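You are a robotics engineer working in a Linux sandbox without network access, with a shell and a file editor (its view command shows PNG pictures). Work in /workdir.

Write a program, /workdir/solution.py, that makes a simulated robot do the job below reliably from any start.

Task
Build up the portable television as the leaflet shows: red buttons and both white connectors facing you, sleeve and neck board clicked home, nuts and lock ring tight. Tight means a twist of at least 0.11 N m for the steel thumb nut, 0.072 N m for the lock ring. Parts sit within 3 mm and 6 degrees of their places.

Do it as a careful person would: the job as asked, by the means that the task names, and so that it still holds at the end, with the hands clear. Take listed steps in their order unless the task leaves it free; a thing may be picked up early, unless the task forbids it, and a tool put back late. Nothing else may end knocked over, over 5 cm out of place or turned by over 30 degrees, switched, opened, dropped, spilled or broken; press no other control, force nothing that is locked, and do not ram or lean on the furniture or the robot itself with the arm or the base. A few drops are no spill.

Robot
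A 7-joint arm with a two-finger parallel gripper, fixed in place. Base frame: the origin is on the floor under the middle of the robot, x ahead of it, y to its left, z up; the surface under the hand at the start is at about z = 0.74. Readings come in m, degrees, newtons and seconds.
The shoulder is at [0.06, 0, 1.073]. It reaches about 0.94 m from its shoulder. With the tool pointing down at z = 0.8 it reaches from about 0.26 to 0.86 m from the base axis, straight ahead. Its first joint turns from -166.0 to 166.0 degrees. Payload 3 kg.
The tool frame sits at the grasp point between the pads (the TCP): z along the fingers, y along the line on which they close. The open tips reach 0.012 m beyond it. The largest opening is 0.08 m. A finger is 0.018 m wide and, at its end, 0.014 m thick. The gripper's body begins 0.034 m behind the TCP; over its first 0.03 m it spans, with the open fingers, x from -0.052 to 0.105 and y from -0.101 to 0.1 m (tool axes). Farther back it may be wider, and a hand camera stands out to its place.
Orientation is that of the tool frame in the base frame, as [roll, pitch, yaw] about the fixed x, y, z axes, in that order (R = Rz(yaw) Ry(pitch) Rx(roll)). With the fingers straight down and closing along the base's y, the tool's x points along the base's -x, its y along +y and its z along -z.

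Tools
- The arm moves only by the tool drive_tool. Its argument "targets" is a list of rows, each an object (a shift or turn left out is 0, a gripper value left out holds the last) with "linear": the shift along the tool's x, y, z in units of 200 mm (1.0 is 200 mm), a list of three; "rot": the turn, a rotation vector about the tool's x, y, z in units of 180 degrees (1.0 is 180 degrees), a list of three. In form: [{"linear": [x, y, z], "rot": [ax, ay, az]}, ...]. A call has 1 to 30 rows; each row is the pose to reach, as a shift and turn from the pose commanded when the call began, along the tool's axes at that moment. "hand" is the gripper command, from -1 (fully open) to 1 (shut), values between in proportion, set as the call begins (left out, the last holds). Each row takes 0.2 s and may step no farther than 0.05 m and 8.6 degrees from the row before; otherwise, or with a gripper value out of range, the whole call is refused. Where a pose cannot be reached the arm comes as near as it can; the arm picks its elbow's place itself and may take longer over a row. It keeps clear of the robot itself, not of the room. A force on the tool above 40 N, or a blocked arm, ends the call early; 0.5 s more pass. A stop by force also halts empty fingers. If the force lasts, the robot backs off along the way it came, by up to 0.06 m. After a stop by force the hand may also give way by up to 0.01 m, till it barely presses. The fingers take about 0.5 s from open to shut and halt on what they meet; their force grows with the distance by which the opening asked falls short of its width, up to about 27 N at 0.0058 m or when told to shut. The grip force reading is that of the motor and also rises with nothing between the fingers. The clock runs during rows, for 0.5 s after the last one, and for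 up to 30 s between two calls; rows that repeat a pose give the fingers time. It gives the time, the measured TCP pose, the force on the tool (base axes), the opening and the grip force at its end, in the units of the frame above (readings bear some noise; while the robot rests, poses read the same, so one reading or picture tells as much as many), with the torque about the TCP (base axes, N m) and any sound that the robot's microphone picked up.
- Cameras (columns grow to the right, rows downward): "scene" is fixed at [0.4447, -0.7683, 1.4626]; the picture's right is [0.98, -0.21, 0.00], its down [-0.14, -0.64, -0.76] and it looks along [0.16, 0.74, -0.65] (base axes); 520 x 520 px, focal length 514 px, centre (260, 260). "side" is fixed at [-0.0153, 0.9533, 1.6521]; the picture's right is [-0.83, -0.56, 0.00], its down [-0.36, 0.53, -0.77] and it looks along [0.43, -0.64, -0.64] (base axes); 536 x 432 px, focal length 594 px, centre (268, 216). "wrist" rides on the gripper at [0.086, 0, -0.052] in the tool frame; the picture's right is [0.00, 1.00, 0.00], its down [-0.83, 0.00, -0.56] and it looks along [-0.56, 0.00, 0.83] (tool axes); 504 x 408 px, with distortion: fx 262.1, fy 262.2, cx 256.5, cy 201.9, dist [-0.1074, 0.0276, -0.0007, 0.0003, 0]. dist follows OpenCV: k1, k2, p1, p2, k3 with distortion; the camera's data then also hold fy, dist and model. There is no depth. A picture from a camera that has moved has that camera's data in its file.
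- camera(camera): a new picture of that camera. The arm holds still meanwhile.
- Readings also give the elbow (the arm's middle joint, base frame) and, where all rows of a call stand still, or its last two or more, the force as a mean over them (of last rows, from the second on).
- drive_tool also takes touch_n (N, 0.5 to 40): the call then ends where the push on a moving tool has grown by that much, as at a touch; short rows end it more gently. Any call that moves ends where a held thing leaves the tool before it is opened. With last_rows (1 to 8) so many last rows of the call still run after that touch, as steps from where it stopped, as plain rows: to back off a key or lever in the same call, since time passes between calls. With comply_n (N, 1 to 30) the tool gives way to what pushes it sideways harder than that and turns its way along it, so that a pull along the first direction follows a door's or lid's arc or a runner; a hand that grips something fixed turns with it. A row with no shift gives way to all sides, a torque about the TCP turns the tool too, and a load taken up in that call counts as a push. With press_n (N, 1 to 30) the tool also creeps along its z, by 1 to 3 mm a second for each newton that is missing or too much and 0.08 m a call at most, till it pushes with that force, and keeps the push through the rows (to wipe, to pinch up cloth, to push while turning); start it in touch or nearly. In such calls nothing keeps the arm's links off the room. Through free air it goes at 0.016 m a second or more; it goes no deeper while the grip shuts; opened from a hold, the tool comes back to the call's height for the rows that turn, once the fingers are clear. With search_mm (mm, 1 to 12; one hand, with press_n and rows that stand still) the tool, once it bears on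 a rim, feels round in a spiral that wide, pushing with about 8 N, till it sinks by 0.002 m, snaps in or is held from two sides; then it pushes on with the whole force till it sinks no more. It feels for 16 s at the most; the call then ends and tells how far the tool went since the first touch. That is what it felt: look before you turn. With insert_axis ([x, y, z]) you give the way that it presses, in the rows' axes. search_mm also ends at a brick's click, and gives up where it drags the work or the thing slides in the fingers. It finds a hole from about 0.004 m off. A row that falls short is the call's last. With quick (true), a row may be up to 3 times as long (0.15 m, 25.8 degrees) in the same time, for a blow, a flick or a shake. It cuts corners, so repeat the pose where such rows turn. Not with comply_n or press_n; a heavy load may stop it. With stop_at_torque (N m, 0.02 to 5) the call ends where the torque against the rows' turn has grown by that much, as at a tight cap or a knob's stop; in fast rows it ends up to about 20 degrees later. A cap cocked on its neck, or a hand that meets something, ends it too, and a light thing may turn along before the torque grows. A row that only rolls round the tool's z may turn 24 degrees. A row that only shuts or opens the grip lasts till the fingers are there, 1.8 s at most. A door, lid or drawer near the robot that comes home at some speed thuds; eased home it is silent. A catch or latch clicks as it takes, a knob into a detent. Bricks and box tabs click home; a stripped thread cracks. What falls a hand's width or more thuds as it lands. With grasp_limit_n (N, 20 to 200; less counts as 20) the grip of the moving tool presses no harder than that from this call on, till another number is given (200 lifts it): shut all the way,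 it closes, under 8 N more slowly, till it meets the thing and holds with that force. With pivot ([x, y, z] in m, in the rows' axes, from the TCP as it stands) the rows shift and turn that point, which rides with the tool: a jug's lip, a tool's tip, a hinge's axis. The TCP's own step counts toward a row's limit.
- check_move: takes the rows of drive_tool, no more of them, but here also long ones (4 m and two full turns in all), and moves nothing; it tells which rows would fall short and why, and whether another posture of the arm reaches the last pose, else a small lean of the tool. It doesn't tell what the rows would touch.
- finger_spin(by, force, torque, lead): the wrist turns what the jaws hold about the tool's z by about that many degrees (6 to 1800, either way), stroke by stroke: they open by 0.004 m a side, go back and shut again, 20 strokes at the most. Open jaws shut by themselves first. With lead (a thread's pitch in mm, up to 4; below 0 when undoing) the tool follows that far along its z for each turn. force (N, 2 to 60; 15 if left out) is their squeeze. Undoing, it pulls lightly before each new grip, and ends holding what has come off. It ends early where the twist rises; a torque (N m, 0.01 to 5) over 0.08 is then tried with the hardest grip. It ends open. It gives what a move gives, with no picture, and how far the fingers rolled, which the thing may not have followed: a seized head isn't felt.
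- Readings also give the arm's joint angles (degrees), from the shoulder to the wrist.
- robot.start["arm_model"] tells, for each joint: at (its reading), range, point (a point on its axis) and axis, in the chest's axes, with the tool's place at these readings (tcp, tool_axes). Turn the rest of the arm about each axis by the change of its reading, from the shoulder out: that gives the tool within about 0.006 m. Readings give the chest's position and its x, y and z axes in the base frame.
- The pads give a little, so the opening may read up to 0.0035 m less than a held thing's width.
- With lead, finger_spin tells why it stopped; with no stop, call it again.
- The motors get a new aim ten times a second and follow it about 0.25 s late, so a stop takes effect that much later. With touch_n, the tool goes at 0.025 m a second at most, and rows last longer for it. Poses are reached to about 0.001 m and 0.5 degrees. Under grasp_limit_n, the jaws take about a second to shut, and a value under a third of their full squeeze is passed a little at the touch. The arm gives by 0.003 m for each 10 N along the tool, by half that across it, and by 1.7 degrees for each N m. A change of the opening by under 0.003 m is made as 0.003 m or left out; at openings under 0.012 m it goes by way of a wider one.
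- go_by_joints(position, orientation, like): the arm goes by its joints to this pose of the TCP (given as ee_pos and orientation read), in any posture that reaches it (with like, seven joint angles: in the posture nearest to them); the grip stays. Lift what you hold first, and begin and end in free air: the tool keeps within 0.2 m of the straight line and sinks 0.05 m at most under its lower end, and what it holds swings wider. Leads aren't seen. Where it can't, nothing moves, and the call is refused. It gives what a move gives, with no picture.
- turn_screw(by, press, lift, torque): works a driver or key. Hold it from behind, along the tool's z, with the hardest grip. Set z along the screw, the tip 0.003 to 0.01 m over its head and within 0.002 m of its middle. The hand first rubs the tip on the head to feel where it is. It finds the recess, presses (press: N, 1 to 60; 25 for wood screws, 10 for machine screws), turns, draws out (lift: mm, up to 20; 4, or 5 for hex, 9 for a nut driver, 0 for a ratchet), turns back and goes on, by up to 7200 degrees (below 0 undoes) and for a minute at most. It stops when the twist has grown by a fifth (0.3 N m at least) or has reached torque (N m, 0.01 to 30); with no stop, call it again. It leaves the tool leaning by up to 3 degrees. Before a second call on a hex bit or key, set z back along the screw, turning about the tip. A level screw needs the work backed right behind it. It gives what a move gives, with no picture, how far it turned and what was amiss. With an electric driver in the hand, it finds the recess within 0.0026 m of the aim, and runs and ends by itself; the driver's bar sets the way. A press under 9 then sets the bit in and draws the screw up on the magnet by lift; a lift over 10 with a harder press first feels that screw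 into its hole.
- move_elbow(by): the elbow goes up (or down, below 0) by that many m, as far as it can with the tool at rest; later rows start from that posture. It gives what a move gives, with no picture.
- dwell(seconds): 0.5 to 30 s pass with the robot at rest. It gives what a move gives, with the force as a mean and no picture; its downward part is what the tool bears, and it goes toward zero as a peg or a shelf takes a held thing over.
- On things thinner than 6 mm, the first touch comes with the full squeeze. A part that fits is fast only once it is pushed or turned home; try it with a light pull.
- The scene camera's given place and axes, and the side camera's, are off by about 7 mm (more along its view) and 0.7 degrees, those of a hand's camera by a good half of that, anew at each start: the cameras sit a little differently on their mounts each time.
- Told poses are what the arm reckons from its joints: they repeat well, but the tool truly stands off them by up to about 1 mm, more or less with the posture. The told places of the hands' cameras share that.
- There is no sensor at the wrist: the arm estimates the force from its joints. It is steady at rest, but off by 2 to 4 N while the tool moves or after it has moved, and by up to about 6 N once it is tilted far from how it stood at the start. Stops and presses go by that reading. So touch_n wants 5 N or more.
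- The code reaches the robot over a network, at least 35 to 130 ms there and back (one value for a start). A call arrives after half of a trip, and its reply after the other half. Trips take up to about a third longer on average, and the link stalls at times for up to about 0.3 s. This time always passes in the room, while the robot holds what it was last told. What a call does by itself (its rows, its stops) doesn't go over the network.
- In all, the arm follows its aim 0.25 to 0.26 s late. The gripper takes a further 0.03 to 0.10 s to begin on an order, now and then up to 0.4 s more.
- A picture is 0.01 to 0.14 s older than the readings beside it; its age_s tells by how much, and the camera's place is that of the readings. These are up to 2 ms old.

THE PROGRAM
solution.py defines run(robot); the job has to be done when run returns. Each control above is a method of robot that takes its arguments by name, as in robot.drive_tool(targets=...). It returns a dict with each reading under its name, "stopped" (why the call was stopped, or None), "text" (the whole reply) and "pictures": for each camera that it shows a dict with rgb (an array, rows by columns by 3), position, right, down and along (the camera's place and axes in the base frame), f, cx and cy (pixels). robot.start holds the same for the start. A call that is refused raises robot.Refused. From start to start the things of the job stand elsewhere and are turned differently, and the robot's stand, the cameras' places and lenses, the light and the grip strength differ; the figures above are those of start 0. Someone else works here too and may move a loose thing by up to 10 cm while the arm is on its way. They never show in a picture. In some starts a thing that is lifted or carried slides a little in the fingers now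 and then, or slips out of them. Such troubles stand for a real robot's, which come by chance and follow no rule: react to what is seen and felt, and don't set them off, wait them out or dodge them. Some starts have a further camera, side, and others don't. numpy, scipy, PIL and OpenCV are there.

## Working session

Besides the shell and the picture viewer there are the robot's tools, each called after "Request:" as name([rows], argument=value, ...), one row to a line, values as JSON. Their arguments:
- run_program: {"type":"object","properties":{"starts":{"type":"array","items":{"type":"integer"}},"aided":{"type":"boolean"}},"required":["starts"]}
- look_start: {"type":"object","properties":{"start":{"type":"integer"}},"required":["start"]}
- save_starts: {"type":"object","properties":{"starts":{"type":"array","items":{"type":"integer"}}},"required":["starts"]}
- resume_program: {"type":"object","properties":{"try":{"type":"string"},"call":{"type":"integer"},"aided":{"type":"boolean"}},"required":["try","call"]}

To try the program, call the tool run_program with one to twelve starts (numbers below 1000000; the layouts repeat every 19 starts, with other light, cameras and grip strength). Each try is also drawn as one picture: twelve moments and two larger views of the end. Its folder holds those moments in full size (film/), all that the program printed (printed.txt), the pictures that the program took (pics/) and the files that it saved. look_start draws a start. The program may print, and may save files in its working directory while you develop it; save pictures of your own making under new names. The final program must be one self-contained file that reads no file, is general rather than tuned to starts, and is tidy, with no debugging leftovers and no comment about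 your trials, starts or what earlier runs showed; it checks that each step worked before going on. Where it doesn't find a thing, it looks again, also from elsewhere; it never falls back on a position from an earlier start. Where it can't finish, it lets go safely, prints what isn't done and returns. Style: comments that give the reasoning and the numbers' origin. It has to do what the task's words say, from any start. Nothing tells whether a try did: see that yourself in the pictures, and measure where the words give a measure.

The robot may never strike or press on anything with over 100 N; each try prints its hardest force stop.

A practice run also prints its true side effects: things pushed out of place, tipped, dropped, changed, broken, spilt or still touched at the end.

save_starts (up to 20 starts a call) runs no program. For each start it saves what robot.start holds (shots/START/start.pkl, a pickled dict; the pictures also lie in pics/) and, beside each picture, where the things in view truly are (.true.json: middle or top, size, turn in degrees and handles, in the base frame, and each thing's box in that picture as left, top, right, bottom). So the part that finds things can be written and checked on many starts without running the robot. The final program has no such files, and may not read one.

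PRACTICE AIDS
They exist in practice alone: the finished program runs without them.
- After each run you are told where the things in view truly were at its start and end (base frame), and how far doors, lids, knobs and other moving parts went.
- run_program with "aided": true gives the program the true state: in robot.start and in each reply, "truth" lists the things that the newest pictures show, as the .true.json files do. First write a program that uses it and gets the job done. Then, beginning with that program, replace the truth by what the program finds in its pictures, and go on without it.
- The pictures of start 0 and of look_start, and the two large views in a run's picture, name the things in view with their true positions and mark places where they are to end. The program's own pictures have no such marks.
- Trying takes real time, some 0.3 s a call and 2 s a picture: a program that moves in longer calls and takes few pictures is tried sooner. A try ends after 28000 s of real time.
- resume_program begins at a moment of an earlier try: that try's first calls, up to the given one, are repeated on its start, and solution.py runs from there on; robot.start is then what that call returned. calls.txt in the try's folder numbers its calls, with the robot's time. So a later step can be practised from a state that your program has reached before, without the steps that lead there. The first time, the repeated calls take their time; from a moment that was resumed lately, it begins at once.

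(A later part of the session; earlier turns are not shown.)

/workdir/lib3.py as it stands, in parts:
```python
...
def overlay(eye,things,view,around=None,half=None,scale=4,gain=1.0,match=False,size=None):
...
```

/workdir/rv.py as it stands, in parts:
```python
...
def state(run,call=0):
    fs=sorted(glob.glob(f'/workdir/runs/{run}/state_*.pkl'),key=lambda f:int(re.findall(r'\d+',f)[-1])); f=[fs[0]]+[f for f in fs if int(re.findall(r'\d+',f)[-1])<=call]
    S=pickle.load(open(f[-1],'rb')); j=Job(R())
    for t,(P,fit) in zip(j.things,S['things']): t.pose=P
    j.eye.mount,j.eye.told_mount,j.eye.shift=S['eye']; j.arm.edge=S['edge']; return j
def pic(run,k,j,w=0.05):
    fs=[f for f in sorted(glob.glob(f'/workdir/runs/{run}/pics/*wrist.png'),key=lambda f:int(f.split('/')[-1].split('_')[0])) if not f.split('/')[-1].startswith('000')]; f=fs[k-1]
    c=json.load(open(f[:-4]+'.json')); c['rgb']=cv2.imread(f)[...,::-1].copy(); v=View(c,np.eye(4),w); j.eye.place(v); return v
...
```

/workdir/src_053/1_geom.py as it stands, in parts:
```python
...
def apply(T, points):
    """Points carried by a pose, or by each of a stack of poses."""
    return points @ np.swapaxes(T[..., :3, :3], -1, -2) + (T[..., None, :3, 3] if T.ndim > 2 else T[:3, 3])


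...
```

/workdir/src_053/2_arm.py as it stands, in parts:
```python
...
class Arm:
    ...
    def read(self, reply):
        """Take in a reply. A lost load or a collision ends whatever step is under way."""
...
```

Request:
run_program(starts=[299991,299992,299993,299994,299995,299996,299997,300000,300001,300004,300005,300008])

```text
start 299991: the program ran to its end; ended at 1164 s after 748 calls; force stops 0; side effects: none; picture: runs/053_start299991/film.png
truly, at the start (base frame, m): oval speaker middle [0.758, 0.3, 0.754], turned -81.0 degrees; button board middle [0.711, -0.22, 0.768], turned -90.0 degrees; degaussing loop middle [0.551, 0.368, 0.744], turned 49.0 degrees; deflection yoke middle [0.737, 0.441, 0.766], turned 73.0 degrees; yoke clamp middle [0.773, -0.203, 0.745], turned -97.0 degrees; purity ring middle [0.635, -0.26, 0.761], turned -90.0 degrees; purity ring middle [0.555, -0.19, 0.761], turned -90.0 degrees; four-pole ring middle [0.555, -0.33, 0.761], turned -90.0 degrees; four-pole ring middle [0.635, -0.19, 0.761], turned -90.0 degrees; six-pole ring middle [0.555, -0.26, 0.761], turned -90.0 degrees; six-pole ring middle [0.635, -0.33, 0.761], turned -90.0 degrees; steel thumb nut middle [0.757, 0.03, 0.748], turned 20.0 degrees; steel thumb nut middle [0.754, 0.179, 0.748], turned 60.0 degrees; magnet sleeve middle [0.763, -0.267, 0.755], turned 172.0 degrees; lock ring middle [0.559, -0.402, 0.745], turned -115.0 degrees; neck board middle [0.868, 0.206, 0.751], turned -75.0 degrees
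truly, at the end (base frame, m): oval speaker middle [0.625, -0.076, 0.766], turned -90.0 degrees; button board middle [0.528, 0.069, 0.764], turned -90.0 degrees; degaussing loop middle [0.623, 0.068, 0.784], turned -91.0 degrees; deflection yoke middle [0.625, 0.069, 0.888], turned -90.0 degrees; yoke clamp middle [0.625, 0.066, 0.907], turned -92.0 degrees; purity ring middle [0.625, 0.069, 0.92], turned -90.0 degrees; purity ring middle [0.624, 0.069, 0.922], turned -90.0 degrees; four-pole ring middle [0.625, 0.069, 0.925], turned -90.0 degrees; four-pole ring middle [0.625, 0.069, 0.928], turned -90.0 degrees; six-pole ring middle [0.625, 0.069, 0.933], turned -101.0 degrees; six-pole ring middle [0.625, 0.069, 0.931], turned -101.0 degrees; steel thumb nut middle [0.574, -0.076, 0.762], turned 83.0 degrees; steel thumb nut middle [0.674, -0.076, 0.762], turned 155.0 degrees; magnet sleeve middle [0.625, 0.069, 0.929], turned -98.0 degrees; lock ring middle [0.625, 0.069, 0.94], turned -69.0 degrees; neck board middle [0.625, 0.069, 0.973], turned -90.0 degrees
clamp: it is not where it was
end 1164 s, 84 pictures

start 299992: the program ran to its end; ended at 1097 s after 725 calls; force stops 0; side effects: none; picture: runs/053_start299992/film.png
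truly, at the start (base frame, m): oval speaker middle [0.622, 0.203, 0.754], turned -97.0 degrees; button board middle [0.711, -0.27, 0.768], turned -90.0 degrees; degaussing loop middle [0.704, 0.383, 0.744], turned 26.0 degrees; deflection yoke middle [0.909, 0.214, 0.766], turned 61.0 degrees; yoke clamp middle [0.779, -0.422, 0.745], turned 89.0 degrees; purity ring middle [0.636, -0.311, 0.761], turned -90.0 degrees; purity ring middle [0.555, -0.24, 0.761], turned -90.0 degrees; four-pole ring middle [0.555, -0.38, 0.761], turned -90.0 degrees; four-pole ring middle [0.635, -0.24, 0.761], turned -90.0 degrees; six-pole ring middle [0.555, -0.31, 0.761], turned -90.0 degrees; six-pole ring middle [0.635, -0.38, 0.761], turned -90.0 degrees; steel thumb nut middle [0.842, 0.038, 0.748], turned 18.0 degrees; steel thumb nut middle [0.798, -0.081, 0.748], turned -121.0 degrees; magnet sleeve middle [0.774, -0.166, 0.755], turned -46.0 degrees; lock ring middle [0.421, -0.447, 0.745], turned -99.0 degrees; neck board middle [0.79, 0.154, 0.751], turned 25.0 degrees
truly, at the end (base frame, m): oval speaker middle [0.625, -0.125, 0.766], turned -90.0 degrees; button board middle [0.529, 0.02, 0.764], turned -90.0 degrees; degaussing loop middle [0.624, 0.018, 0.784], turned -90.0 degrees; deflection yoke middle [0.626, 0.019, 0.888], turned -90.0 degrees; yoke clamp middle [0.626, 0.016, 0.907], turned -91.0 degrees; purity ring middle [0.626, 0.02, 0.92], turned -90.0 degrees; purity ring middle [0.625, 0.02, 0.922], turned -90.0 degrees; four-pole ring middle [0.626, 0.02, 0.925], turned -90.0 degrees; four-pole ring middle [0.625, 0.019, 0.928], turned -91.0 degrees; six-pole ring middle [0.626, 0.02, 0.933], turned -90.0 degrees; six-pole ring middle [0.626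, 0.02, 0.931], turned -90.0 degrees; steel thumb nut middle [0.575, -0.125, 0.762], turned 28.0 degrees; steel thumb nut middle [0.675, -0.125, 0.762], turned -46.0 degrees; magnet sleeve middle [0.625, 0.02, 0.929], turned 44.0 degrees; lock ring middle [0.625, 0.02, 0.94], turned 8.0 degrees; neck board middle [0.625, 0.02, 0.973], turned -90.0 degrees
clamp: it is not where it was
end 1097 s, 82 pictures

start 299993: the program ran to its end; ended at 1236 s after 797 calls; force stops 0; side effects: none; picture: runs/053_start299993/film.png
truly, at the start (base frame, m): oval speaker middle [0.934, 0.036, 0.754], turned -17.0 degrees; button board middle [0.711, -0.37, 0.768], turned -90.0 degrees; degaussing loop middle [0.533, 0.208, 0.744], turned -56.0 degrees; deflection yoke middle [0.76, 0.194, 0.766], turned 46.0 degrees; yoke clamp middle [0.786, -0.418, 0.745], turned 41.0 degrees; purity ring middle [0.635, -0.41, 0.761], turned -90.0 degrees; purity ring middle [0.555, -0.34, 0.761], turned -90.0 degrees; four-pole ring middle [0.555, -0.48, 0.761], turned -90.0 degrees; four-pole ring middle [0.635, -0.34, 0.761], turned -90.0 degrees; six-pole ring middle [0.555, -0.41, 0.761], turned -90.0 degrees; six-pole ring middle [0.635, -0.48, 0.761], turned -90.0 degrees; steel thumb nut middle [0.745, 0.112, 0.748], turned -80.0 degrees; steel thumb nut middle [0.785, -0.218, 0.748], turned 165.0 degrees; magnet sleeve middle [0.465, -0.341, 0.755], turned -4.0 degrees; lock ring middle [0.674, -0.54, 0.745], turned 105.0 degrees; neck board middle [0.816, -0.023, 0.751], turned 44.0 degrees
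truly, at the end (base frame, m): oval speaker middle [0.624, -0.224, 0.766], turned -90.0 degrees; button board middle [0.529, -0.079, 0.764], turned -90.0 degrees; degaussing loop middle [0.624, -0.08, 0.784], turned -90.0 degrees; deflection yoke middle [0.625, -0.079, 0.888], turned -90.0 degrees; yoke clamp middle [0.625, -0.083, 0.907], turned -92.0 degrees; purity ring middle [0.625, -0.079, 0.92], turned -91.0 degrees; purity ring middle [0.625, -0.079, 0.922], turned -91.0 degrees; four-pole ring middle [0.625, -0.079, 0.925], turned -91.0 degrees; four-pole ring middle [0.625, -0.079, 0.928], turned -91.0 degrees; six-pole ring middle [0.625, -0.079, 0.933], turned -91.0 degrees; six-pole ring middle [0.625, -0.079, 0.931], turned -91.0 degrees; steel thumb nut middle [0.574, -0.224, 0.762], turned -41.0 degrees; steel thumb nut middle [0.674, -0.225, 0.762], turned -127.0 degrees; magnet sleeve middle [0.625, -0.08, 0.929], turned 102.0 degrees; lock ring middle [0.625, -0.08, 0.94], turned 64.0 degrees; neck board middle [0.625, -0.08, 0.973], turned -90.0 degrees
clamp: it slipped from the fingers
clamp: it slipped from the fingers
end 1236 s, 98 pictures

start 299994: the program ran to its end; ended at 980 s after 666 calls; force stops 0; side effects: none; picture: runs/053_start299994/film.png
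truly, at the start (base frame, m): oval speaker middle [0.776, 0.258, 0.754], turned 2.0 degrees; button board middle [0.711, -0.17, 0.768], turned -90.0 degrees; degaussing loop middle [0.552, 0.379, 0.744], turned -13.0 degrees; deflection yoke middle [0.887, 0.216, 0.766], turned -38.0 degrees; yoke clamp middle [0.781, -0.04, 0.745], turned -66.0 degrees; purity ring middle [0.635, -0.21, 0.761], turned -90.0 degrees; purity ring middle [0.555, -0.14, 0.761], turned -90.0 degrees; four-pole ring middle [0.555, -0.28, 0.761], turned -90.0 degrees; four-pole ring middle [0.635, -0.14, 0.761], turned -90.0 degrees; six-pole ring middle [0.555, -0.21, 0.761], turned -90.0 degrees; six-pole ring middle [0.635, -0.28, 0.761], turned -90.0 degrees; steel thumb nut middle [0.784, -0.235, 0.748], turned -13.0 degrees; steel thumb nut middle [0.803, 0.161, 0.748], turned 172.0 degrees; magnet sleeve middle [0.629, -0.35, 0.755], turned 52.0 degrees; lock ring middle [0.449, -0.325, 0.745], turned -74.0 degrees; neck board middle [0.792, 0.385, 0.751], turned 80.0 degrees
truly, at the end (base frame, m): oval speaker middle [0.625, -0.025, 0.766], turned 90.0 degrees; button board middle [0.529, 0.12, 0.764], turned -90.0 degrees; degaussing loop middle [0.624, 0.119, 0.784], turned -90.0 degrees; deflection yoke middle [0.625, 0.12, 0.888], turned -89.0 degrees; yoke clamp middle [0.625, 0.116, 0.907], turned -90.0 degrees; purity ring middle [0.625, 0.119, 0.92], turned -91.0 degrees; purity ring middle [0.625, 0.12, 0.922], turned -89.0 degrees; four-pole ring middle [0.625, 0.12, 0.928], turned -89.0 degrees; four-pole ring middle [0.625, 0.12, 0.925], turned -90.0 degrees; six-pole ring middle [0.625, 0.12, 0.933], turned -90.0 degrees; six-pole ring middle [0.625, 0.12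, 0.931], turned -90.0 degrees; steel thumb nut middle [0.675, -0.025, 0.762], turned 72.0 degrees; steel thumb nut middle [0.575, -0.025, 0.762], turned -72.0 degrees; magnet sleeve middle [0.625, 0.12, 0.929], turned 142.0 degrees; lock ring middle [0.625, 0.12, 0.94], turned 19.0 degrees; neck board middle [0.625, 0.12, 0.973], turned -90.0 degrees
end 980 s, 67 pictures

start 299995: the program ran to its end; ended at 997 s after 658 calls; force stops 0; side effects: none; picture: runs/053_start299995/film.png
truly, at the start (base frame, m): oval speaker middle [0.694, 0.32, 0.754], turned 165.0 degrees; button board middle [0.711, -0.27, 0.768], turned -90.0 degrees; degaussing loop middle [0.539, 0.321, 0.744], turned 82.0 degrees; deflection yoke middle [0.828, 0.239, 0.766], turned 165.0 degrees; yoke clamp middle [0.365, -0.234, 0.745], turned 117.0 degrees; purity ring middle [0.635, -0.31, 0.761], turned -90.0 degrees; purity ring middle [0.555, -0.24, 0.761], turned -90.0 degrees; four-pole ring middle [0.555, -0.38, 0.761], turned -90.0 degrees; four-pole ring middle [0.634, -0.24, 0.761], turned -93.0 degrees; six-pole ring middle [0.554, -0.31, 0.761], turned -92.0 degrees; six-pole ring middle [0.635, -0.38, 0.761], turned -90.0 degrees; steel thumb nut middle [0.773, 0.079, 0.748], turned -135.0 degrees; steel thumb nut middle [0.584, -0.441, 0.748], turned -151.0 degrees; magnet sleeve middle [0.763, -0.398, 0.755], turned -84.0 degrees; lock ring middle [0.487, -0.439, 0.745], turned -4.0 degrees; neck board middle [0.439, -0.052, 0.751], turned 61.0 degrees
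truly, at the end (base frame, m): oval speaker middle [0.625, -0.126, 0.766], turned -90.0 degrees; button board middle [0.529, 0.02, 0.764], turned -90.0 degrees; degaussing loop middle [0.623, 0.019, 0.784], turned 89.0 degrees; deflection yoke middle [0.625, 0.019, 0.888], turned -91.0 degrees; yoke clamp middle [0.625, 0.016, 0.907], turned -91.0 degrees; purity ring middle [0.625, 0.02, 0.92], turned -90.0 degrees; purity ring middle [0.625, 0.02, 0.922], turned -90.0 degrees; four-pole ring middle [0.625, 0.02, 0.925], turned -90.0 degrees; four-pole ring middle [0.625, 0.02, 0.928], turned -90.0 degrees; six-pole ring middle [0.625, 0.02, 0.933], turned -90.0 degrees; six-pole ring middle [0.625, 0.02, 0.931], turned -90.0 degrees; steel thumb nut middle [0.574, -0.125, 0.762], turned -4.0 degrees; steel thumb nut middle [0.674, -0.125, 0.762], turned -113.0 degrees; magnet sleeve middle [0.625, 0.02, 0.929], turned 153.0 degrees; lock ring middle [0.625, 0.02, 0.94], turned 105.0 degrees; neck board middle [0.625, 0.02, 0.973], turned -89.0 degrees
end 997 s, 66 pictures

start 299996: the program ran to its end; ended at 998 s after 672 calls; force stops 0; side effects: none; picture: runs/053_start299996/film.png
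truly, at the start (base frame, m): oval speaker middle [0.388, 0.101, 0.754], turned 7.0 degrees; button board middle [0.711, -0.27, 0.768], turned -90.0 degrees; degaussing loop middle [0.482, 0.328, 0.744], turned 97.0 degrees; deflection yoke middle [0.787, 0.274, 0.766], turned 161.0 degrees; yoke clamp middle [0.769, -0.193, 0.745], turned -110.0 degrees; purity ring middle [0.635, -0.31, 0.761], turned -90.0 degrees; purity ring middle [0.555, -0.24, 0.761], turned -90.0 degrees; four-pole ring middle [0.555, -0.38, 0.761], turned -90.0 degrees; four-pole ring middle [0.635, -0.24, 0.761], turned -90.0 degrees; six-pole ring middle [0.555, -0.31, 0.761], turned -90.0 degrees; six-pole ring middle [0.635, -0.38, 0.761], turned -90.0 degrees; steel thumb nut middle [0.781, 0.057, 0.748], turned -54.0 degrees; steel thumb nut middle [0.86, 0.1, 0.748], turned -60.0 degrees; magnet sleeve middle [0.762, -0.302, 0.755], turned 56.0 degrees; lock ring middle [0.746, -0.446, 0.745], turned -48.0 degrees; neck board middle [0.819, 0.174, 0.751], turned -32.0 degrees
truly, at the end (base frame, m): oval speaker middle [0.624, -0.125, 0.766], turned 90.0 degrees; button board middle [0.529, 0.02, 0.764], turned -90.0 degrees; degaussing loop middle [0.625, 0.02, 0.784], turned 90.0 degrees; deflection yoke middle [0.625, 0.02, 0.888], turned -91.0 degrees; yoke clamp middle [0.625, 0.015, 0.907], turned -90.0 degrees; purity ring middle [0.625, 0.02, 0.92], turned -90.0 degrees; purity ring middle [0.625, 0.02, 0.922], turned -90.0 degrees; four-pole ring middle [0.625, 0.02, 0.925], turned -90.0 degrees; four-pole ring middle [0.625, 0.02, 0.928], turned -90.0 degrees; six-pole ring middle [0.625, 0.02, 0.933], turned -90.0 degrees; six-pole ring middle [0.625, 0.02, 0.931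], turned -90.0 degrees; steel thumb nut middle [0.675, -0.125, 0.762], turned 63.0 degrees; steel thumb nut middle [0.575, -0.125, 0.762], turned 146.0 degrees; magnet sleeve middle [0.625, 0.02, 0.929], turned 161.0 degrees; lock ring middle [0.625, 0.02, 0.94], turned -152.0 degrees; neck board middle [0.625, 0.02, 0.973], turned -90.0 degrees
end 998 s, 67 pictures

start 299997: the program ran to its end; ended at 1141 s after 727 calls; force stops 0; side effects: none; picture: runs/053_start299997/film.png
truly, at the start (base frame, m): oval speaker middle [0.919, 0.053, 0.754], turned -166.0 degrees; button board middle [0.711, -0.37, 0.768], turned -90.0 degrees; degaussing loop middle [0.531, 0.168, 0.744], turned -95.0 degrees; deflection yoke middle [0.747, 0.208, 0.766], turned -166.0 degrees; yoke clamp middle [0.778, -0.287, 0.745], turned -78.0 degrees; purity ring middle [0.635, -0.41, 0.761], turned -90.0 degrees; purity ring middle [0.555, -0.34, 0.761], turned -90.0 degrees; four-pole ring middle [0.555, -0.48, 0.761], turned -90.0 degrees; four-pole ring middle [0.635, -0.34, 0.761], turned -90.0 degrees; six-pole ring middle [0.555, -0.41, 0.761], turned -90.0 degrees; six-pole ring middle [0.635, -0.48, 0.761], turned -90.0 degrees; steel thumb nut middle [0.474, -0.24, 0.748], turned -157.0 degrees; steel thumb nut middle [0.776, -0.142, 0.748], turned -161.0 degrees; magnet sleeve middle [0.788, -0.45, 0.755], turned -110.0 degrees; lock ring middle [0.61, -0.564, 0.745], turned 23.0 degrees; neck board middle [0.824, 0.061, 0.751], turned 180.0 degrees
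truly, at the end (base frame, m): oval speaker middle [0.625, -0.225, 0.766], turned 90.0 degrees; button board middle [0.529, -0.08, 0.764], turned -90.0 degrees; degaussing loop middle [0.623, -0.081, 0.784], turned -90.0 degrees; deflection yoke middle [0.625, -0.081, 0.888], turned -91.0 degrees; yoke clamp middle [0.625, -0.084, 0.907], turned -91.0 degrees; purity ring middle [0.625, -0.08, 0.92], turned -90.0 degrees; purity ring middle [0.625, -0.08, 0.922], turned -90.0 degrees; four-pole ring middle [0.625, -0.08, 0.925], turned -90.0 degrees; four-pole ring middle [0.625, -0.081, 0.928], turned -91.0 degrees; six-pole ring middle [0.625, -0.081, 0.933], turned -91.0 degrees; six-pole ring middle [0.625, -0.081, 0.931], turned -91.0 degrees; steel thumb nut middle [0.574, -0.225, 0.762], turned -72.0 degrees; steel thumb nut middle [0.674, -0.225, 0.762], turned -95.0 degrees; magnet sleeve middle [0.625, -0.08, 0.929], turned -166.0 degrees; lock ring middle [0.625, -0.08, 0.94], turned 128.0 degrees; neck board middle [0.625, -0.08, 0.973], turned -90.0 degrees
speaker: it slipped from the fingers
end 1140 s, 83 pictures

start 300000: the program ran to its end; ended at 1257 s after 824 calls; force stops 0; side effects: none; picture: runs/053_start300000/film.png
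truly, at the start (base frame, m): oval speaker middle [0.939, 0.078, 0.754], turned 168.0 degrees; button board middle [0.711, -0.37, 0.768], turned -90.0 degrees; degaussing loop middle [0.577, 0.163, 0.744], turned 79.0 degrees; deflection yoke middle [0.748, 0.255, 0.766], turned -90.0 degrees; yoke clamp middle [0.615, -0.545, 0.745], turned 90.0 degrees; purity ring middle [0.635, -0.41, 0.761], turned -90.0 degrees; purity ring middle [0.555, -0.34, 0.761], turned -90.0 degrees; four-pole ring middle [0.555, -0.48, 0.761], turned -90.0 degrees; four-pole ring middle [0.635, -0.34, 0.761], turned -90.0 degrees; six-pole ring middle [0.555, -0.41, 0.761], turned -90.0 degrees; six-pole ring middle [0.635, -0.48, 0.761], turned -90.0 degrees; steel thumb nut middle [0.766, -0.29, 0.748], turned -111.0 degrees; steel thumb nut middle [0.769, -0.356, 0.748], turned -6.0 degrees; magnet sleeve middle [0.792, -0.429, 0.755], turned -93.0 degrees; lock ring middle [0.752, -0.543, 0.745], turned -83.0 degrees; neck board middle [0.834, 0.032, 0.751], turned 139.0 degrees
truly, at the end (base frame, m): oval speaker middle [0.626, -0.226, 0.766], turned 90.0 degrees; button board middle [0.53, -0.081, 0.764], turned -90.0 degrees; degaussing loop middle [0.624, -0.082, 0.784], turned 90.0 degrees; deflection yoke middle [0.626, -0.081, 0.888], turned -90.0 degrees; yoke clamp middle [0.625, -0.086, 0.907], turned -89.0 degrees; purity ring middle [0.626, -0.081, 0.922], turned -89.0 degrees; purity ring middle [0.626, -0.081, 0.92], turned -89.0 degrees; four-pole ring middle [0.626, -0.081, 0.928], turned -90.0 degrees; four-pole ring middle [0.626, -0.081, 0.925], turned -90.0 degrees; six-pole ring middle [0.625, -0.081, 0.933], turned -86.0 degrees; six-pole ring middle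 [0.625, -0.081, 0.931], turned -91.0 degrees; steel thumb nut middle [0.676, -0.226, 0.762], turned -43.0 degrees; steel thumb nut middle [0.576, -0.226, 0.762], turned 72.0 degrees; magnet sleeve middle [0.625, -0.081, 0.929], turned -165.0 degrees; lock ring middle [0.625, -0.081, 0.94], turned -97.0 degrees; neck board middle [0.625, -0.081, 0.973], turned -90.0 degrees
degaussing loop: it slipped from the fingers
clamp: it slipped from the fingers
end 1257 s, 101 pictures

start 300001: the program ran to its end; ended at 1013 s after 669 calls; force stops 0; side effects: none; picture: runs/053_start300001/film.png
truly, at the start (base frame, m): oval speaker middle [0.715, 0.2, 0.754], turned 64.0 degrees; button board middle [0.711, -0.37, 0.768], turned -90.0 degrees; degaussing loop middle [0.493, 0.205, 0.744], turned 48.0 degrees; deflection yoke middle [0.894, 0.205, 0.766], turned -105.0 degrees; yoke clamp middle [0.777, -0.322, 0.745], turned -65.0 degrees; purity ring middle [0.635, -0.41, 0.761], turned -90.0 degrees; purity ring middle [0.555, -0.34, 0.761], turned -90.0 degrees; four-pole ring middle [0.555, -0.48, 0.761], turned -90.0 degrees; four-pole ring middle [0.635, -0.34, 0.761], turned -90.0 degrees; six-pole ring middle [0.555, -0.41, 0.761], turned -90.0 degrees; six-pole ring middle [0.635, -0.48, 0.761], turned -90.0 degrees; steel thumb nut middle [0.493, -0.372, 0.748], turned -171.0 degrees; steel thumb nut middle [0.787, -0.032, 0.748], turned 44.0 degrees; magnet sleeve middle [0.763, -0.42, 0.755], turned 57.0 degrees; lock ring middle [0.56, -0.546, 0.745], turned 105.0 degrees; neck board middle [0.82, 0.085, 0.751], turned -72.0 degrees
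truly, at the end (base frame, m): oval speaker middle [0.626, -0.224, 0.766], turned 90.0 degrees; button board middle [0.529, -0.08, 0.764], turned -90.0 degrees; degaussing loop middle [0.624, -0.079, 0.784], turned -90.0 degrees; deflection yoke middle [0.626, -0.079, 0.888], turned -90.0 degrees; yoke clamp middle [0.626, -0.083, 0.907], turned -92.0 degrees; purity ring middle [0.625, -0.08, 0.92], turned -90.0 degrees; purity ring middle [0.625, -0.08, 0.922], turned -90.0 degrees; four-pole ring middle [0.625, -0.08, 0.925], turned -90.0 degrees; four-pole ring middle [0.625, -0.08, 0.928], turned -90.0 degrees; six-pole ring middle [0.625, -0.079, 0.933], turned -85.0 degrees; six-pole ring middle [0.625, -0.079, 0.931], turned -85.0 degrees; steel thumb nut middle [0.675, -0.225, 0.762], turned -74.0 degrees; steel thumb nut middle [0.575, -0.225, 0.762], turned 177.0 degrees; magnet sleeve middle [0.625, -0.08, 0.929], turned -62.0 degrees; lock ring middle [0.625, -0.08, 0.94], turned 137.0 degrees; neck board middle [0.625, -0.08, 0.973], turned -90.0 degrees
end 1013 s, 67 pictures

start 300004: the program ran to its end; ended at 1238 s after 800 calls; force stops 1, the hardest at 40 N; side effects: none; picture: runs/053_start300004/film.png
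truly, at the start (base frame, m): oval speaker middle [0.751, 0.256, 0.754], turned 86.0 degrees; button board middle [0.711, -0.27, 0.768], turned -90.0 degrees; degaussing loop middle [0.515, 0.309, 0.744], turned 104.0 degrees; deflection yoke middle [0.753, 0.406, 0.766], turned -61.0 degrees; yoke clamp middle [0.36, -0.25, 0.745], turned -103.0 degrees; purity ring middle [0.635, -0.31, 0.761], turned -90.0 degrees; purity ring middle [0.555, -0.24, 0.761], turned -90.0 degrees; four-pole ring middle [0.555, -0.38, 0.761], turned -90.0 degrees; four-pole ring middle [0.635, -0.24, 0.761], turned -90.0 degrees; six-pole ring middle [0.555, -0.31, 0.761], turned -90.0 degrees; six-pole ring middle [0.635, -0.38, 0.761], turned -90.0 degrees; steel thumb nut middle [0.443, 0.021, 0.748], turned -56.0 degrees; steel thumb nut middle [0.755, -0.141, 0.748], turned 69.0 degrees; magnet sleeve middle [0.815, -0.441, 0.755], turned 159.0 degrees; lock ring middle [0.434, -0.399, 0.745], turned 92.0 degrees; neck board middle [0.907, 0.126, 0.751], turned 142.0 degrees
truly, at the end (base frame, m): oval speaker middle [0.626, -0.124, 0.766], turned 90.0 degrees; button board middle [0.529, 0.021, 0.764], turned -90.0 degrees; degaussing loop middle [0.624, 0.02, 0.784], turned 89.0 degrees; deflection yoke middle [0.625, 0.021, 0.888], turned -90.0 degrees; yoke clamp middle [0.625, 0.017, 0.907], turned -91.0 degrees; purity ring middle [0.625, 0.021, 0.922], turned -90.0 degrees; purity ring middle [0.624, 0.021, 0.92], turned -90.0 degrees; four-pole ring middle [0.625, 0.021, 0.928], turned -90.0 degrees; four-pole ring middle [0.625, 0.021, 0.925], turned -90.0 degrees; six-pole ring middle [0.625, 0.021, 0.933], turned -90.0 degrees; six-pole ring middle [0.625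, 0.021, 0.931], turned -90.0 degrees; steel thumb nut middle [0.575, -0.125, 0.762], turned -16.0 degrees; steel thumb nut middle [0.675, -0.125, 0.762], turned 150.0 degrees; magnet sleeve middle [0.625, 0.02, 0.929], turned 114.0 degrees; lock ring middle [0.625, 0.02, 0.94], turned -162.0 degrees; neck board middle [0.625, 0.02, 0.973], turned -90.0 degrees
speaker: it is not where it was
degaussing loop: the arm met something
end 1238 s, 102 pictures

start 300005: the program ran to its end; ended at 987 s after 667 calls; force stops 0; side effects: none; picture: runs/053_start300005/film.png
truly, at the start (base frame, m): oval speaker middle [0.867, 0.172, 0.754], turned 139.0 degrees; button board middle [0.711, -0.27, 0.768], turned -90.0 degrees; degaussing loop middle [0.518, 0.357, 0.744], turned 99.0 degrees; deflection yoke middle [0.758, 0.382, 0.766], turned -84.0 degrees; yoke clamp middle [0.368, -0.349, 0.745], turned -103.0 degrees; purity ring middle [0.635, -0.31, 0.761], turned -90.0 degrees; purity ring middle [0.555, -0.24, 0.761], turned -90.0 degrees; four-pole ring middle [0.555, -0.38, 0.761], turned -90.0 degrees; four-pole ring middle [0.635, -0.24, 0.761], turned -90.0 degrees; six-pole ring middle [0.555, -0.31, 0.761], turned -90.0 degrees; six-pole ring middle [0.635, -0.38, 0.761], turned -90.0 degrees; steel thumb nut middle [0.44, -0.053, 0.748], turned 154.0 degrees; steel thumb nut middle [0.788, -0.36, 0.748], turned 140.0 degrees; magnet sleeve middle [0.79, -0.305, 0.755], turned -111.0 degrees; lock ring middle [0.672, -0.452, 0.745], turned -58.0 degrees; neck board middle [0.804, 0.053, 0.751], turned -138.0 degrees
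truly, at the end (base frame, m): oval speaker middle [0.625, -0.126, 0.766], turned -90.0 degrees; button board middle [0.53, 0.02, 0.764], turned -90.0 degrees; degaussing loop middle [0.624, 0.018, 0.784], turned 90.0 degrees; deflection yoke middle [0.626, 0.019, 0.888], turned -90.0 degrees; yoke clamp middle [0.625, 0.015, 0.907], turned -91.0 degrees; purity ring middle [0.625, 0.019, 0.92], turned -90.0 degrees; purity ring middle [0.625, 0.019, 0.922], turned -90.0 degrees; four-pole ring middle [0.625, 0.019, 0.928], turned -91.0 degrees; four-pole ring middle [0.626, 0.019, 0.925], turned -90.0 degrees; six-pole ring middle [0.625, 0.019, 0.933], turned -91.0 degrees; six-pole ring middle [0.625, 0.019, 0.931], turned -91.0 degrees; steel thumb nut middle [0.674, -0.126, 0.762], turned -148.0 degrees; steel thumb nut middle [0.574, -0.125, 0.762], turned -57.0 degrees; magnet sleeve middle [0.625, 0.019, 0.929], turned -21.0 degrees; lock ring middle [0.625, 0.019, 0.94], turned -13.0 degrees; neck board middle [0.625, 0.019, 0.973], turned -90.0 degrees
end 987 s, 67 pictures

start 300008: the program ran to its end; ended at 1089 s after 694 calls; force stops 0; side effects: none; picture: runs/053_start300008/film.png
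truly, at the start (base frame, m): oval speaker middle [0.842, 0.145, 0.754], turned -78.0 degrees; button board middle [0.711, -0.27, 0.768], turned -90.0 degrees; degaussing loop middle [0.474, 0.279, 0.744], turned -51.0 degrees; deflection yoke middle [0.836, 0.374, 0.766], turned -2.0 degrees; yoke clamp middle [0.844, 0.056, 0.745], turned -89.0 degrees; purity ring middle [0.634, -0.309, 0.761], turned -95.0 degrees; purity ring middle [0.555, -0.24, 0.761], turned -90.0 degrees; four-pole ring middle [0.555, -0.38, 0.761], turned -90.0 degrees; four-pole ring middle [0.635, -0.24, 0.761], turned -90.0 degrees; six-pole ring middle [0.555, -0.31, 0.761], turned -90.0 degrees; six-pole ring middle [0.635, -0.38, 0.761], turned -90.0 degrees; steel thumb nut middle [0.752, -0.03, 0.748], turned 116.0 degrees; steel thumb nut middle [0.594, -0.197, 0.748], turned 108.0 degrees; magnet sleeve middle [0.785, -0.362, 0.755], turned 24.0 degrees; lock ring middle [0.772, -0.454, 0.745], turned -113.0 degrees; neck board middle [0.728, 0.237, 0.751], turned 1.0 degrees
truly, at the end (base frame, m): oval speaker middle [0.625, -0.125, 0.766], turned -90.0 degrees; button board middle [0.529, 0.019, 0.764], turned -90.0 degrees; degaussing loop middle [0.625, 0.018, 0.784], turned -91.0 degrees; deflection yoke middle [0.626, 0.019, 0.888], turned -90.0 degrees; yoke clamp middle [0.626, 0.015, 0.907], turned -90.0 degrees; purity ring middle [0.625, 0.019, 0.92], turned -90.0 degrees; purity ring middle [0.625, 0.019, 0.922], turned -90.0 degrees; four-pole ring middle [0.625, 0.019, 0.928], turned -90.0 degrees; four-pole ring middle [0.626, 0.019, 0.925], turned -90.0 degrees; six-pole ring middle [0.625, 0.019, 0.933], turned -90.0 degrees; six-pole ring middle [0.626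, 0.019, 0.931], turned -90.0 degrees; steel thumb nut middle [0.575, -0.126, 0.762], turned -174.0 degrees; steel thumb nut middle [0.675, -0.126, 0.762], turned 114.0 degrees; magnet sleeve middle [0.625, 0.019, 0.929], turned -96.0 degrees; lock ring middle [0.625, 0.019, 0.94], turned -175.0 degrees; neck board middle [0.625, 0.019, 0.973], turned -90.0 degrees
end 1089 s, 69 pictures
```

```bash
cd /workdir; for s in 299991 300001 300000; do echo == $s; grep -A32 "> mount white" runs/053_start$s/log.txt | grep -B40 "> mount neck" | cut -c1-165; done; grep -B8 -A3 "passed its limit" runs/053_start300004/log.txt | cut -c1-200
```

```text
== 299991
[611 p71 956s]  > mount white ring
[616 p72 963s]   track white ring 0.77 [0.8 0.4 0.  0.  0.  0.1] 
[616 p72 963s]   track white ring 0.77 [0. 0. 0. 0. 0. 0.] 
[619 p72 968s]   < grip w 40.9 F [-1.1  1.3  3.6] yaw 0 tilt 0 foot [  12.3 -399.2   20. ]
[625 p73 974s]   fit television 1 0.47 [-0.1  0.1  0.   0.   0.   0. ] 
[625 p73 974s]   track white ring 0.50 [ 0.3 -0.1 -1.  -0.  -0.   0.2] 
[627 p73 980s]   < lower w 40.9 F [-1.3 -0.6  3.9] yaw -0 tilt 0 foot [ -0.1  -0.3 193.1]
[631 p74 983s]   fit television 1 0.45 [0.  0.1 0.  0.  0.  0. ] 
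[631 p74 983s]   fit white ring 1 0.59 [-0.  -0.4  0.3 -0.2  0.3  0.3] 
[631 p74 983s]  > mount white ring
[636 p75 989s]   track white ring 0.78 [ 0.5  0.4  0.   0.   0.  -0.3] 
[636 p75 989s]   track white ring 0.78 [ 0.  0.  0.  0.  0. -0.] 
[639 p75 993s]   < grip w 40.9 F [ 1.2 -0.6  2.1] yaw 0 tilt 0 foot [ -68.3 -329.3   20. ]
[645 p76 1000s]   fit television 1 0.45 [-0.1  0.4  0.   0.   0.   0. ] 
[645 p76 1000s]   track white ring 0.55 [-0.   0.1 -0.6  0.  -0.  -0.1] 
[647 p76 1006s]   < lower w 40.9 F [2.  1.3 2.5] yaw 0 tilt 0 foot [ -0.1  -0.4 195.8]
[651 p77 1010s]   fit television 1 0.45 [-0.   0.3  0.   0.   0.   0. ] 
[651 p77 1010s]   fit white ring 1 0.66 [-0.  -0.1 -0.4 -0.1  0.3  0.4] 
[651 p77 1010s]  > square_up white ring
[657 p77 1019s]  > mount lock ring
[662 p78 1025s]   track lock ring 0.73 [0.7 1.2 0.  0.  0.  0. ] 
[665 p78 1030s]   < grip w 38.9 F [-0.6  0.7  1.1] yaw 60 tilt 0 foot [ -63.8 -470.4    0. ]
[671 p79 1036s]   fit television 1 0.46 [-0.4  0.2  0.   0.   0.   0.1] 
[671 p79 1036s]   track lock ring 0.42 [ 0.3  0.3 -1.1  0.   0.   0. ] 
[673 p79 1042s]      * drive_tool ['stopped in row 19: touch'] [624.1  70.  954.7] [0.2 1.6 0.9]
[676 p79 1045s]   < thread True [ 4.1  0.9 -0.9] rise 0.0
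[676 p79 1045s]   < lower w 38.9 F [ 4.1  0.9 -0.9] yaw 35 tilt 0 foot [  0.4   0.2 199.5]
[707 p79 1108s]      * finger_spin ['stopped: the twist at the wrist rose to the torque asked for'] [624.7  68.8 951.7] [-0.6 -0.6 -0.3]
[710 p80 1110s]   fit television 1 0.52 [-0.5 -0.3  0.   0.   0.  -0. ] 
[710 p80 1110s]   fit lock ring 1 0.63 [-0.5 -0.1 -0.3 -0.3 -0.4  0. ] 
[710 p80 1110s]  > mount neck board
== 300001
[546 p55 836s]  > mount white ring
[551 p56 841s]   track white ring 0.77 [ 0.3 -0.1  0.   0.   0.   0. ] 
[551 p56 841s]   track white ring 0.77 [ 0.  0.  0.  0.  0. -0.] 
[554 p56 845s]   < grip w 41.0 F [-0.5  0.7  0.7] yaw 0 tilt 0 foot [   9.9 -400.1   20. ]
[560 p57 851s]   fit television 1 0.46 [ 0.   0.2  0.   0.   0.  -0. ] 
[560 p57 851s]   track white ring 0.49 [ 0.2  0.2 -0.3  0.  -0.   0.2] 
[562 p57 858s]      * drive_tool ['stopped in row 22: touch'] [625.  -79.6 941.4] [-1.1  0.9  1.2]
[562 p57 858s]   < lower w 41.0 F [-1.1  0.9  1.2] yaw 0 tilt 0 foot [ -0.1   0.  192.9]
[566 p58 861s]   fit television 1 0.48 [-0. -0.  0.  0.  0. -0.] 
[566 p58 861s]   fit white ring 1 0.58 [-0.   0.2  0.1 -0.1 -0.1  0.1] 
[566 p58 861s]  > mount white ring
[571 p59 867s]   track white ring 0.72 [ 0.2 -0.1  0.   0.   0.  -0.2] 
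[571 p59 867s]   track white ring 0.72 [ 0.  0.  0.  0.  0. -0.] 
[574 p59 872s]   < grip w 41.0 F [2.  0.8 0.2] yaw -0 tilt 0 foot [ -70.3 -329.9   20. ]
[580 p60 878s]   fit television 1 0.45 [-0.   0.3  0.   0.   0.  -0. ] 
[580 p60 878s]   track white ring 0.51 [ 0.1  0.2 -0.2  0.   0.  -0. ] 
[582 p60 884s]   < lower w 41.0 F [ 1.3 -0.8 -0.1] yaw -0 tilt 0 foot [  0.    0.  195.8]
[586 p61 887s]   fit television 1 0.45 [-0.2  0.1  0.   0.   0.  -0. ] 
[586 p61 887s]   fit white ring 1 0.65 [-0.1  0.2 -0.7 -0.  -0.1  0.3] 
[586 p61 887s]  > square_up white ring
[592 p61 896s]  > mount lock ring
[597 p62 902s]   track lock ring 0.72 [-0.2  0.6  0.   0.   0.   0. ] 
[600 p62 906s]   < grip w 39.4 F [1.  0.3 0.1] yaw 75 tilt 0 foot [ -65.6 -465.7    0. ]
[606 p63 912s]   fit television 1 0.47 [-0.   0.3  0.   0.   0.   0.2] 
[606 p63 912s]   track lock ring 0.49 [ 0.4 -0.1 -1.  -0.   0.  -0. ] 
[608 p63 918s]      * drive_tool ['stopped in row 19: touch'] [624.5 -78.8 954.8] [ 0.2 -0.4  0.2]
[611 p63 921s]   < thread True [ 3.9 -0.5 -2. ] rise 0.0
[611 p63 921s]   < lower w 39.4 F [ 3.9 -0.5 -2. ] yaw 20 tilt 0 foot [  0.1   0.  199.8]
[642 p63 983s]      * finger_spin ['stopped: the twist at the wrist rose to the torque asked for'] [625.4 -79.6 950.9] [-0.2 -0.3 -0.7]
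[645 p64 985s]   fit television 1 0.50 [-0.2  0.3  0.   0.   0.   0.1] 
[645 p64 985s]   fit lock ring 1 0.60 [-0.2  0.5 -0.2 -0.4 -0.2 -0. ] 
[645 p64 985s]  > mount neck board
== 300000
[683 p88 1054s]  > mount white ring
[688 p89 1060s]   track white ring 0.77 [0.  0.8 0.  0.  0.  0.1] 
[688 p89 1060s]   track white ring 0.77 [-0.  0.  0.  0.  0.  0.] 
[691 p89 1064s]   < grip w 41.0 F [-1.4  0.3  1.6] yaw 0 tilt 0 foot [   9.9 -399.    20. ]
[697 p90 1070s]   fit television 1 0.40 [ 0.2 -0.   0.   0.   0.   0. ] 
[697 p90 1070s]   track white ring 0.50 [ 0.2 -0.3 -0.8 -0.  -0.   0.1] 
[699 p90 1076s]      * drive_tool ['stopped in row 19: touch'] [626.3 -81.1 951.4] [-0.3  1.1  2.3]
[702 p90 1079s]   < lower w 41.0 F [-1.7  1.3  2.4] yaw 0 tilt 0 foot [ -0.7   0.1 192.7]
[706 p91 1082s]   fit television 1 0.42 [0.3 0.2 0.  0.  0.  0.1] 
[706 p91 1082s]   fit white ring 1 0.61 [-0.3 -0.3  0.4 -0.5  0.1 -0.5] 
[706 p91 1082s]  > mount white ring
[711 p92 1088s]   track white ring 0.73 [-0.   0.6  0.   0.   0.   0. ] 
[711 p92 1088s]   track white ring 0.73 [0. 0. 0. 0. 0. 0.] 
[714 p92 1091s]   < grip w 41.0 F [-0.2  0.4 -0.5] yaw 0 tilt 0 foot [ -70.1 -329.2   20. ]
[720 p93 1097s]   fit television 1 0.41 [-0.1 -0.1  0.   0.   0.   0. ] 
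[720 p93 1097s]   track white ring 0.51 [ 0.1 -0.4 -0.5 -0.  -0.  -0.1] 
[722 p93 1103s]   < lower w 41.0 F [-0.9  0.5  2.4] yaw 0 tilt 0 foot [ -0.1  -0.1 195.9]
[726 p94 1106s]   fit television 1 0.42 [-0.2  0.   0.   0.   0.   0.1] 
[726 p94 1106s]   fit white ring 1 0.64 [ 0.  -0.4 -0.3 -0.5  0.1  0.2] 
[726 p94 1106s]  > square_up white ring
[732 p94 1114s]  > mount lock ring
[737 p95 1126s]   track lock ring 0.66 [-0.7  1.2  0.   0.   0.   0. ] 
[740 p95 1131s]   < grip w 38.6 F [ 0.6  1.3 -1.5] yaw 135 tilt 35 foot [ 126.9 -462.     0. ]
[742 p95 1132s]  > put_down lock ring
[746 p95 1141s]      * drive_tool ['stopped in row 8: touch'] [ 399.7 -400.3  757.1] [-0.7  0.3  0.9]
[752 p96 1146s]   track lock ring 0.65 [-0.4  1.4  0.  -0.   0.   0. ] 
[755 p96 1150s]   < grip w 39.0 F [-0.5 -1.9  0.6] yaw 0 tilt 0 foot [-224.2 -319.1    0. ]
[761 p97 1157s]   fit television 1 0.46 [-0.3  0.1  0.   0.   0.   0.1] 
[761 p97 1157s]   track lock ring 0.50 [ 0.9 -0.1 -0.7 -0.  -0.   0. ] 
[763 p97 1162s]      * drive_tool ['stopped in row 19: touch'] [624.9 -80.3 954.3] [-0.5  1.2  0.8]
[766 p97 1165s]   < thread True [-2.8 -0.5 -0.5] rise 0.0
[766 p97 1165s]   < lower w 38.7 F [-2.8 -0.5 -0.5] yaw 21 tilt 0 foot [ -0.5   0.4 199.4]
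[797 p97 1227s]      * finger_spin ['stopped: the twist at the wrist rose to the torque asked for'] [625.6 -81.  950.8] [-1.1 -0.9 -1.3]
[800 p98 1229s]   fit television 1 0.50 [ 0.2 -0.   0.   0.   0.   0.1] 
[800 p98 1229s]   fit lock ring 1 0.60 [ 0.1  0.3 -0.4 -0.6 -0.1 -0. ] 
[800 p98 1229s]  > mount neck board
[356 p43 555s]   track degaussing loop 0.63 [-1.7 -0.6  0.   0.   0.   0. ] 
[356 p43 555s]   track degaussing loop 0.63 [ 0.   0.1  0.   0.   0.  -0. ] 
[360 p43 561s]   < grip w 6.9 F [-0.3  0.  -1. ] yaw 75 tilt 40 foot [-357.5  364.7    0. ]
[382 p47 589s]   fit television 4 0.51 [ 0.  0.  0.  0.  0. -0.] 
[387 p47 602s]      * drive_tool ['stopped in row 4: touch'] [625.3 116.8 807.7] [-1.3  1.7  0.2]
[388 p47 603s]   < rod 90 7.7
[394 p47 619s]      * drive_tool ['stopped in row 8: touch'] [625.3 -75.1 800.3] [-0.7  0.4  0.7]
[395 p47 619s]   < rod -90 0.3
[399 p47 628s]      * drive_tool ['stopped in row 11: the force on the tool passed its limit at 40 N '] [551.8  20.7 809.9] [ 0.6  0.9 -0.1]
[399 p47 628s]  !! press_rod the arm met something
[399 p47 628s]  !! mount_loop the arm met something
[399 p47 628s]  > let_go
```

```bash
cd /workdir && cat > tmp/a1.py <<'EOF'
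exec(open('/workdir/rv.py').read())
rows=[]
for run,call,ks in (('053_start299991',657,(77,79,80,83,84)),('053_start300001',592,(61,63,64,66,67))):
    j=state(run,call); ims=[]
    for k in ks:
        v=pic(run,k,j,0.047); ims.append(overlay(j.eye,[],v,apply(j.set.pose,np.array([0,0,0.19])),0.05,size=330,gain=1.2))
    rows.append(np.hstack(ims))
cv2.imwrite('/workdir/tmp/o.png',np.vstack(rows))
EOF
python3 tmp/a1.py; grep -A22 "passed its limit" runs/053_start300004/log.txt | tail -3;  grep -E "rod|stopped" runs/053_start300004/log.txt | sed -n 4,30p | cut -c1-140; sed -n '/^676 /,/^710 /p' runs/053_start299991/calls.txt | awk '{printf "%s:%s ",$2,substr($4,1,1)}'
```

```text
[459 p65 735s]   fit television 4 0.53 [-0.1  0.   0.   0.   0.   0. ] 
[464 p65 749s]      * drive_tool ['stopped in row 8: touch'] [625.7 116.7 800.1] [0.6 1.  2.3]
[465 p65 750s]   < rod 90 0.1
[336 p40 529s]      * finger_spin ['stopped: the twist at the wrist rose to the torque asked for'] [ 674.7 -124.5  776.3] [-0.6  1.3 -1.3]
[347 p42 545s]      * drive_tool ['stopped in row 6: touch'] [495.9 395.7 752.2] [ 0.4  0.8 -0.7]
[387 p47 602s]      * drive_tool ['stopped in row 4: touch'] [625.3 116.8 807.7] [-1.3  1.7  0.2]
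[388 p47 603s]   < rod 90 7.7
[394 p47 619s]      * drive_tool ['stopped in row 8: touch'] [625.3 -75.1 800.3] [-0.7  0.4  0.7]
[395 p47 619s]   < rod -90 0.3
[399 p47 628s]      * drive_tool ['stopped in row 11: the force on the tool passed its limit at 40 N '] [551.8  20.7 809.9] [ 0.6  0.9 -0.1]
[399 p47 628s]  !! press_rod the arm met something
[464 p65 749s]      * drive_tool ['stopped in row 8: touch'] [625.7 116.7 800.1] [0.6 1.  2.3]
[465 p65 750s]   < rod 90 0.1
[471 p65 765s]      * drive_tool ['stopped in row 8: touch'] [624.9 -75.8 800.2] [0.4 0.4 0. ]
[472 p65 766s]   < rod -90 0.2
[555 p73 894s]      * drive_tool ['stopped in row 8: touch'] [ 400.6 -239.7  770.3] [-1.1  2.3  2. ]
[718 p96 1110s]      * drive_tool ['stopped in row 19: touch'] [624.6  20.8 955.1] [-0.3  0.5  0.3]
[752 p96 1174s]      * finger_spin ['stopped: the twist at the wrist rose to the torque asked for'] [625.   19.9 951. ] [-0.9 -0.2  0.2]
[770 p98 1205s]      * drive_tool ['stopped in row 8: touch'] [401.2 120.4 757.3] [-0.5  1.9  1.1]
[791 p101 1230s]      * drive_tool ['stopped in row 7: touch'] [625.4  20.6 978.1] [ 0.5 -0.2  0.1]
1044.6:d 1046.1:d 1046.9:d 1048.7:d 1049.7:d 1051.7:d 1052.7:d 1054.6:d 1055.8:d 1057.8:d 1059.1:d 1061.1:d 1062.1:d 1064.2:d 1065.6:d 1067.7:d 1068.7:d 1070.7:d 1072.0:d 1074.0:d 1075.0:d 1077.0:d 1078.0:d 1079.4:d 1080.5:d 1081.8:d 1082.8:d 1084.8:d 1091.5:f 1092.2:d 1093.6:d 1107.7:f 1108.7:d 1109.8:d 1109.9:c 
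```

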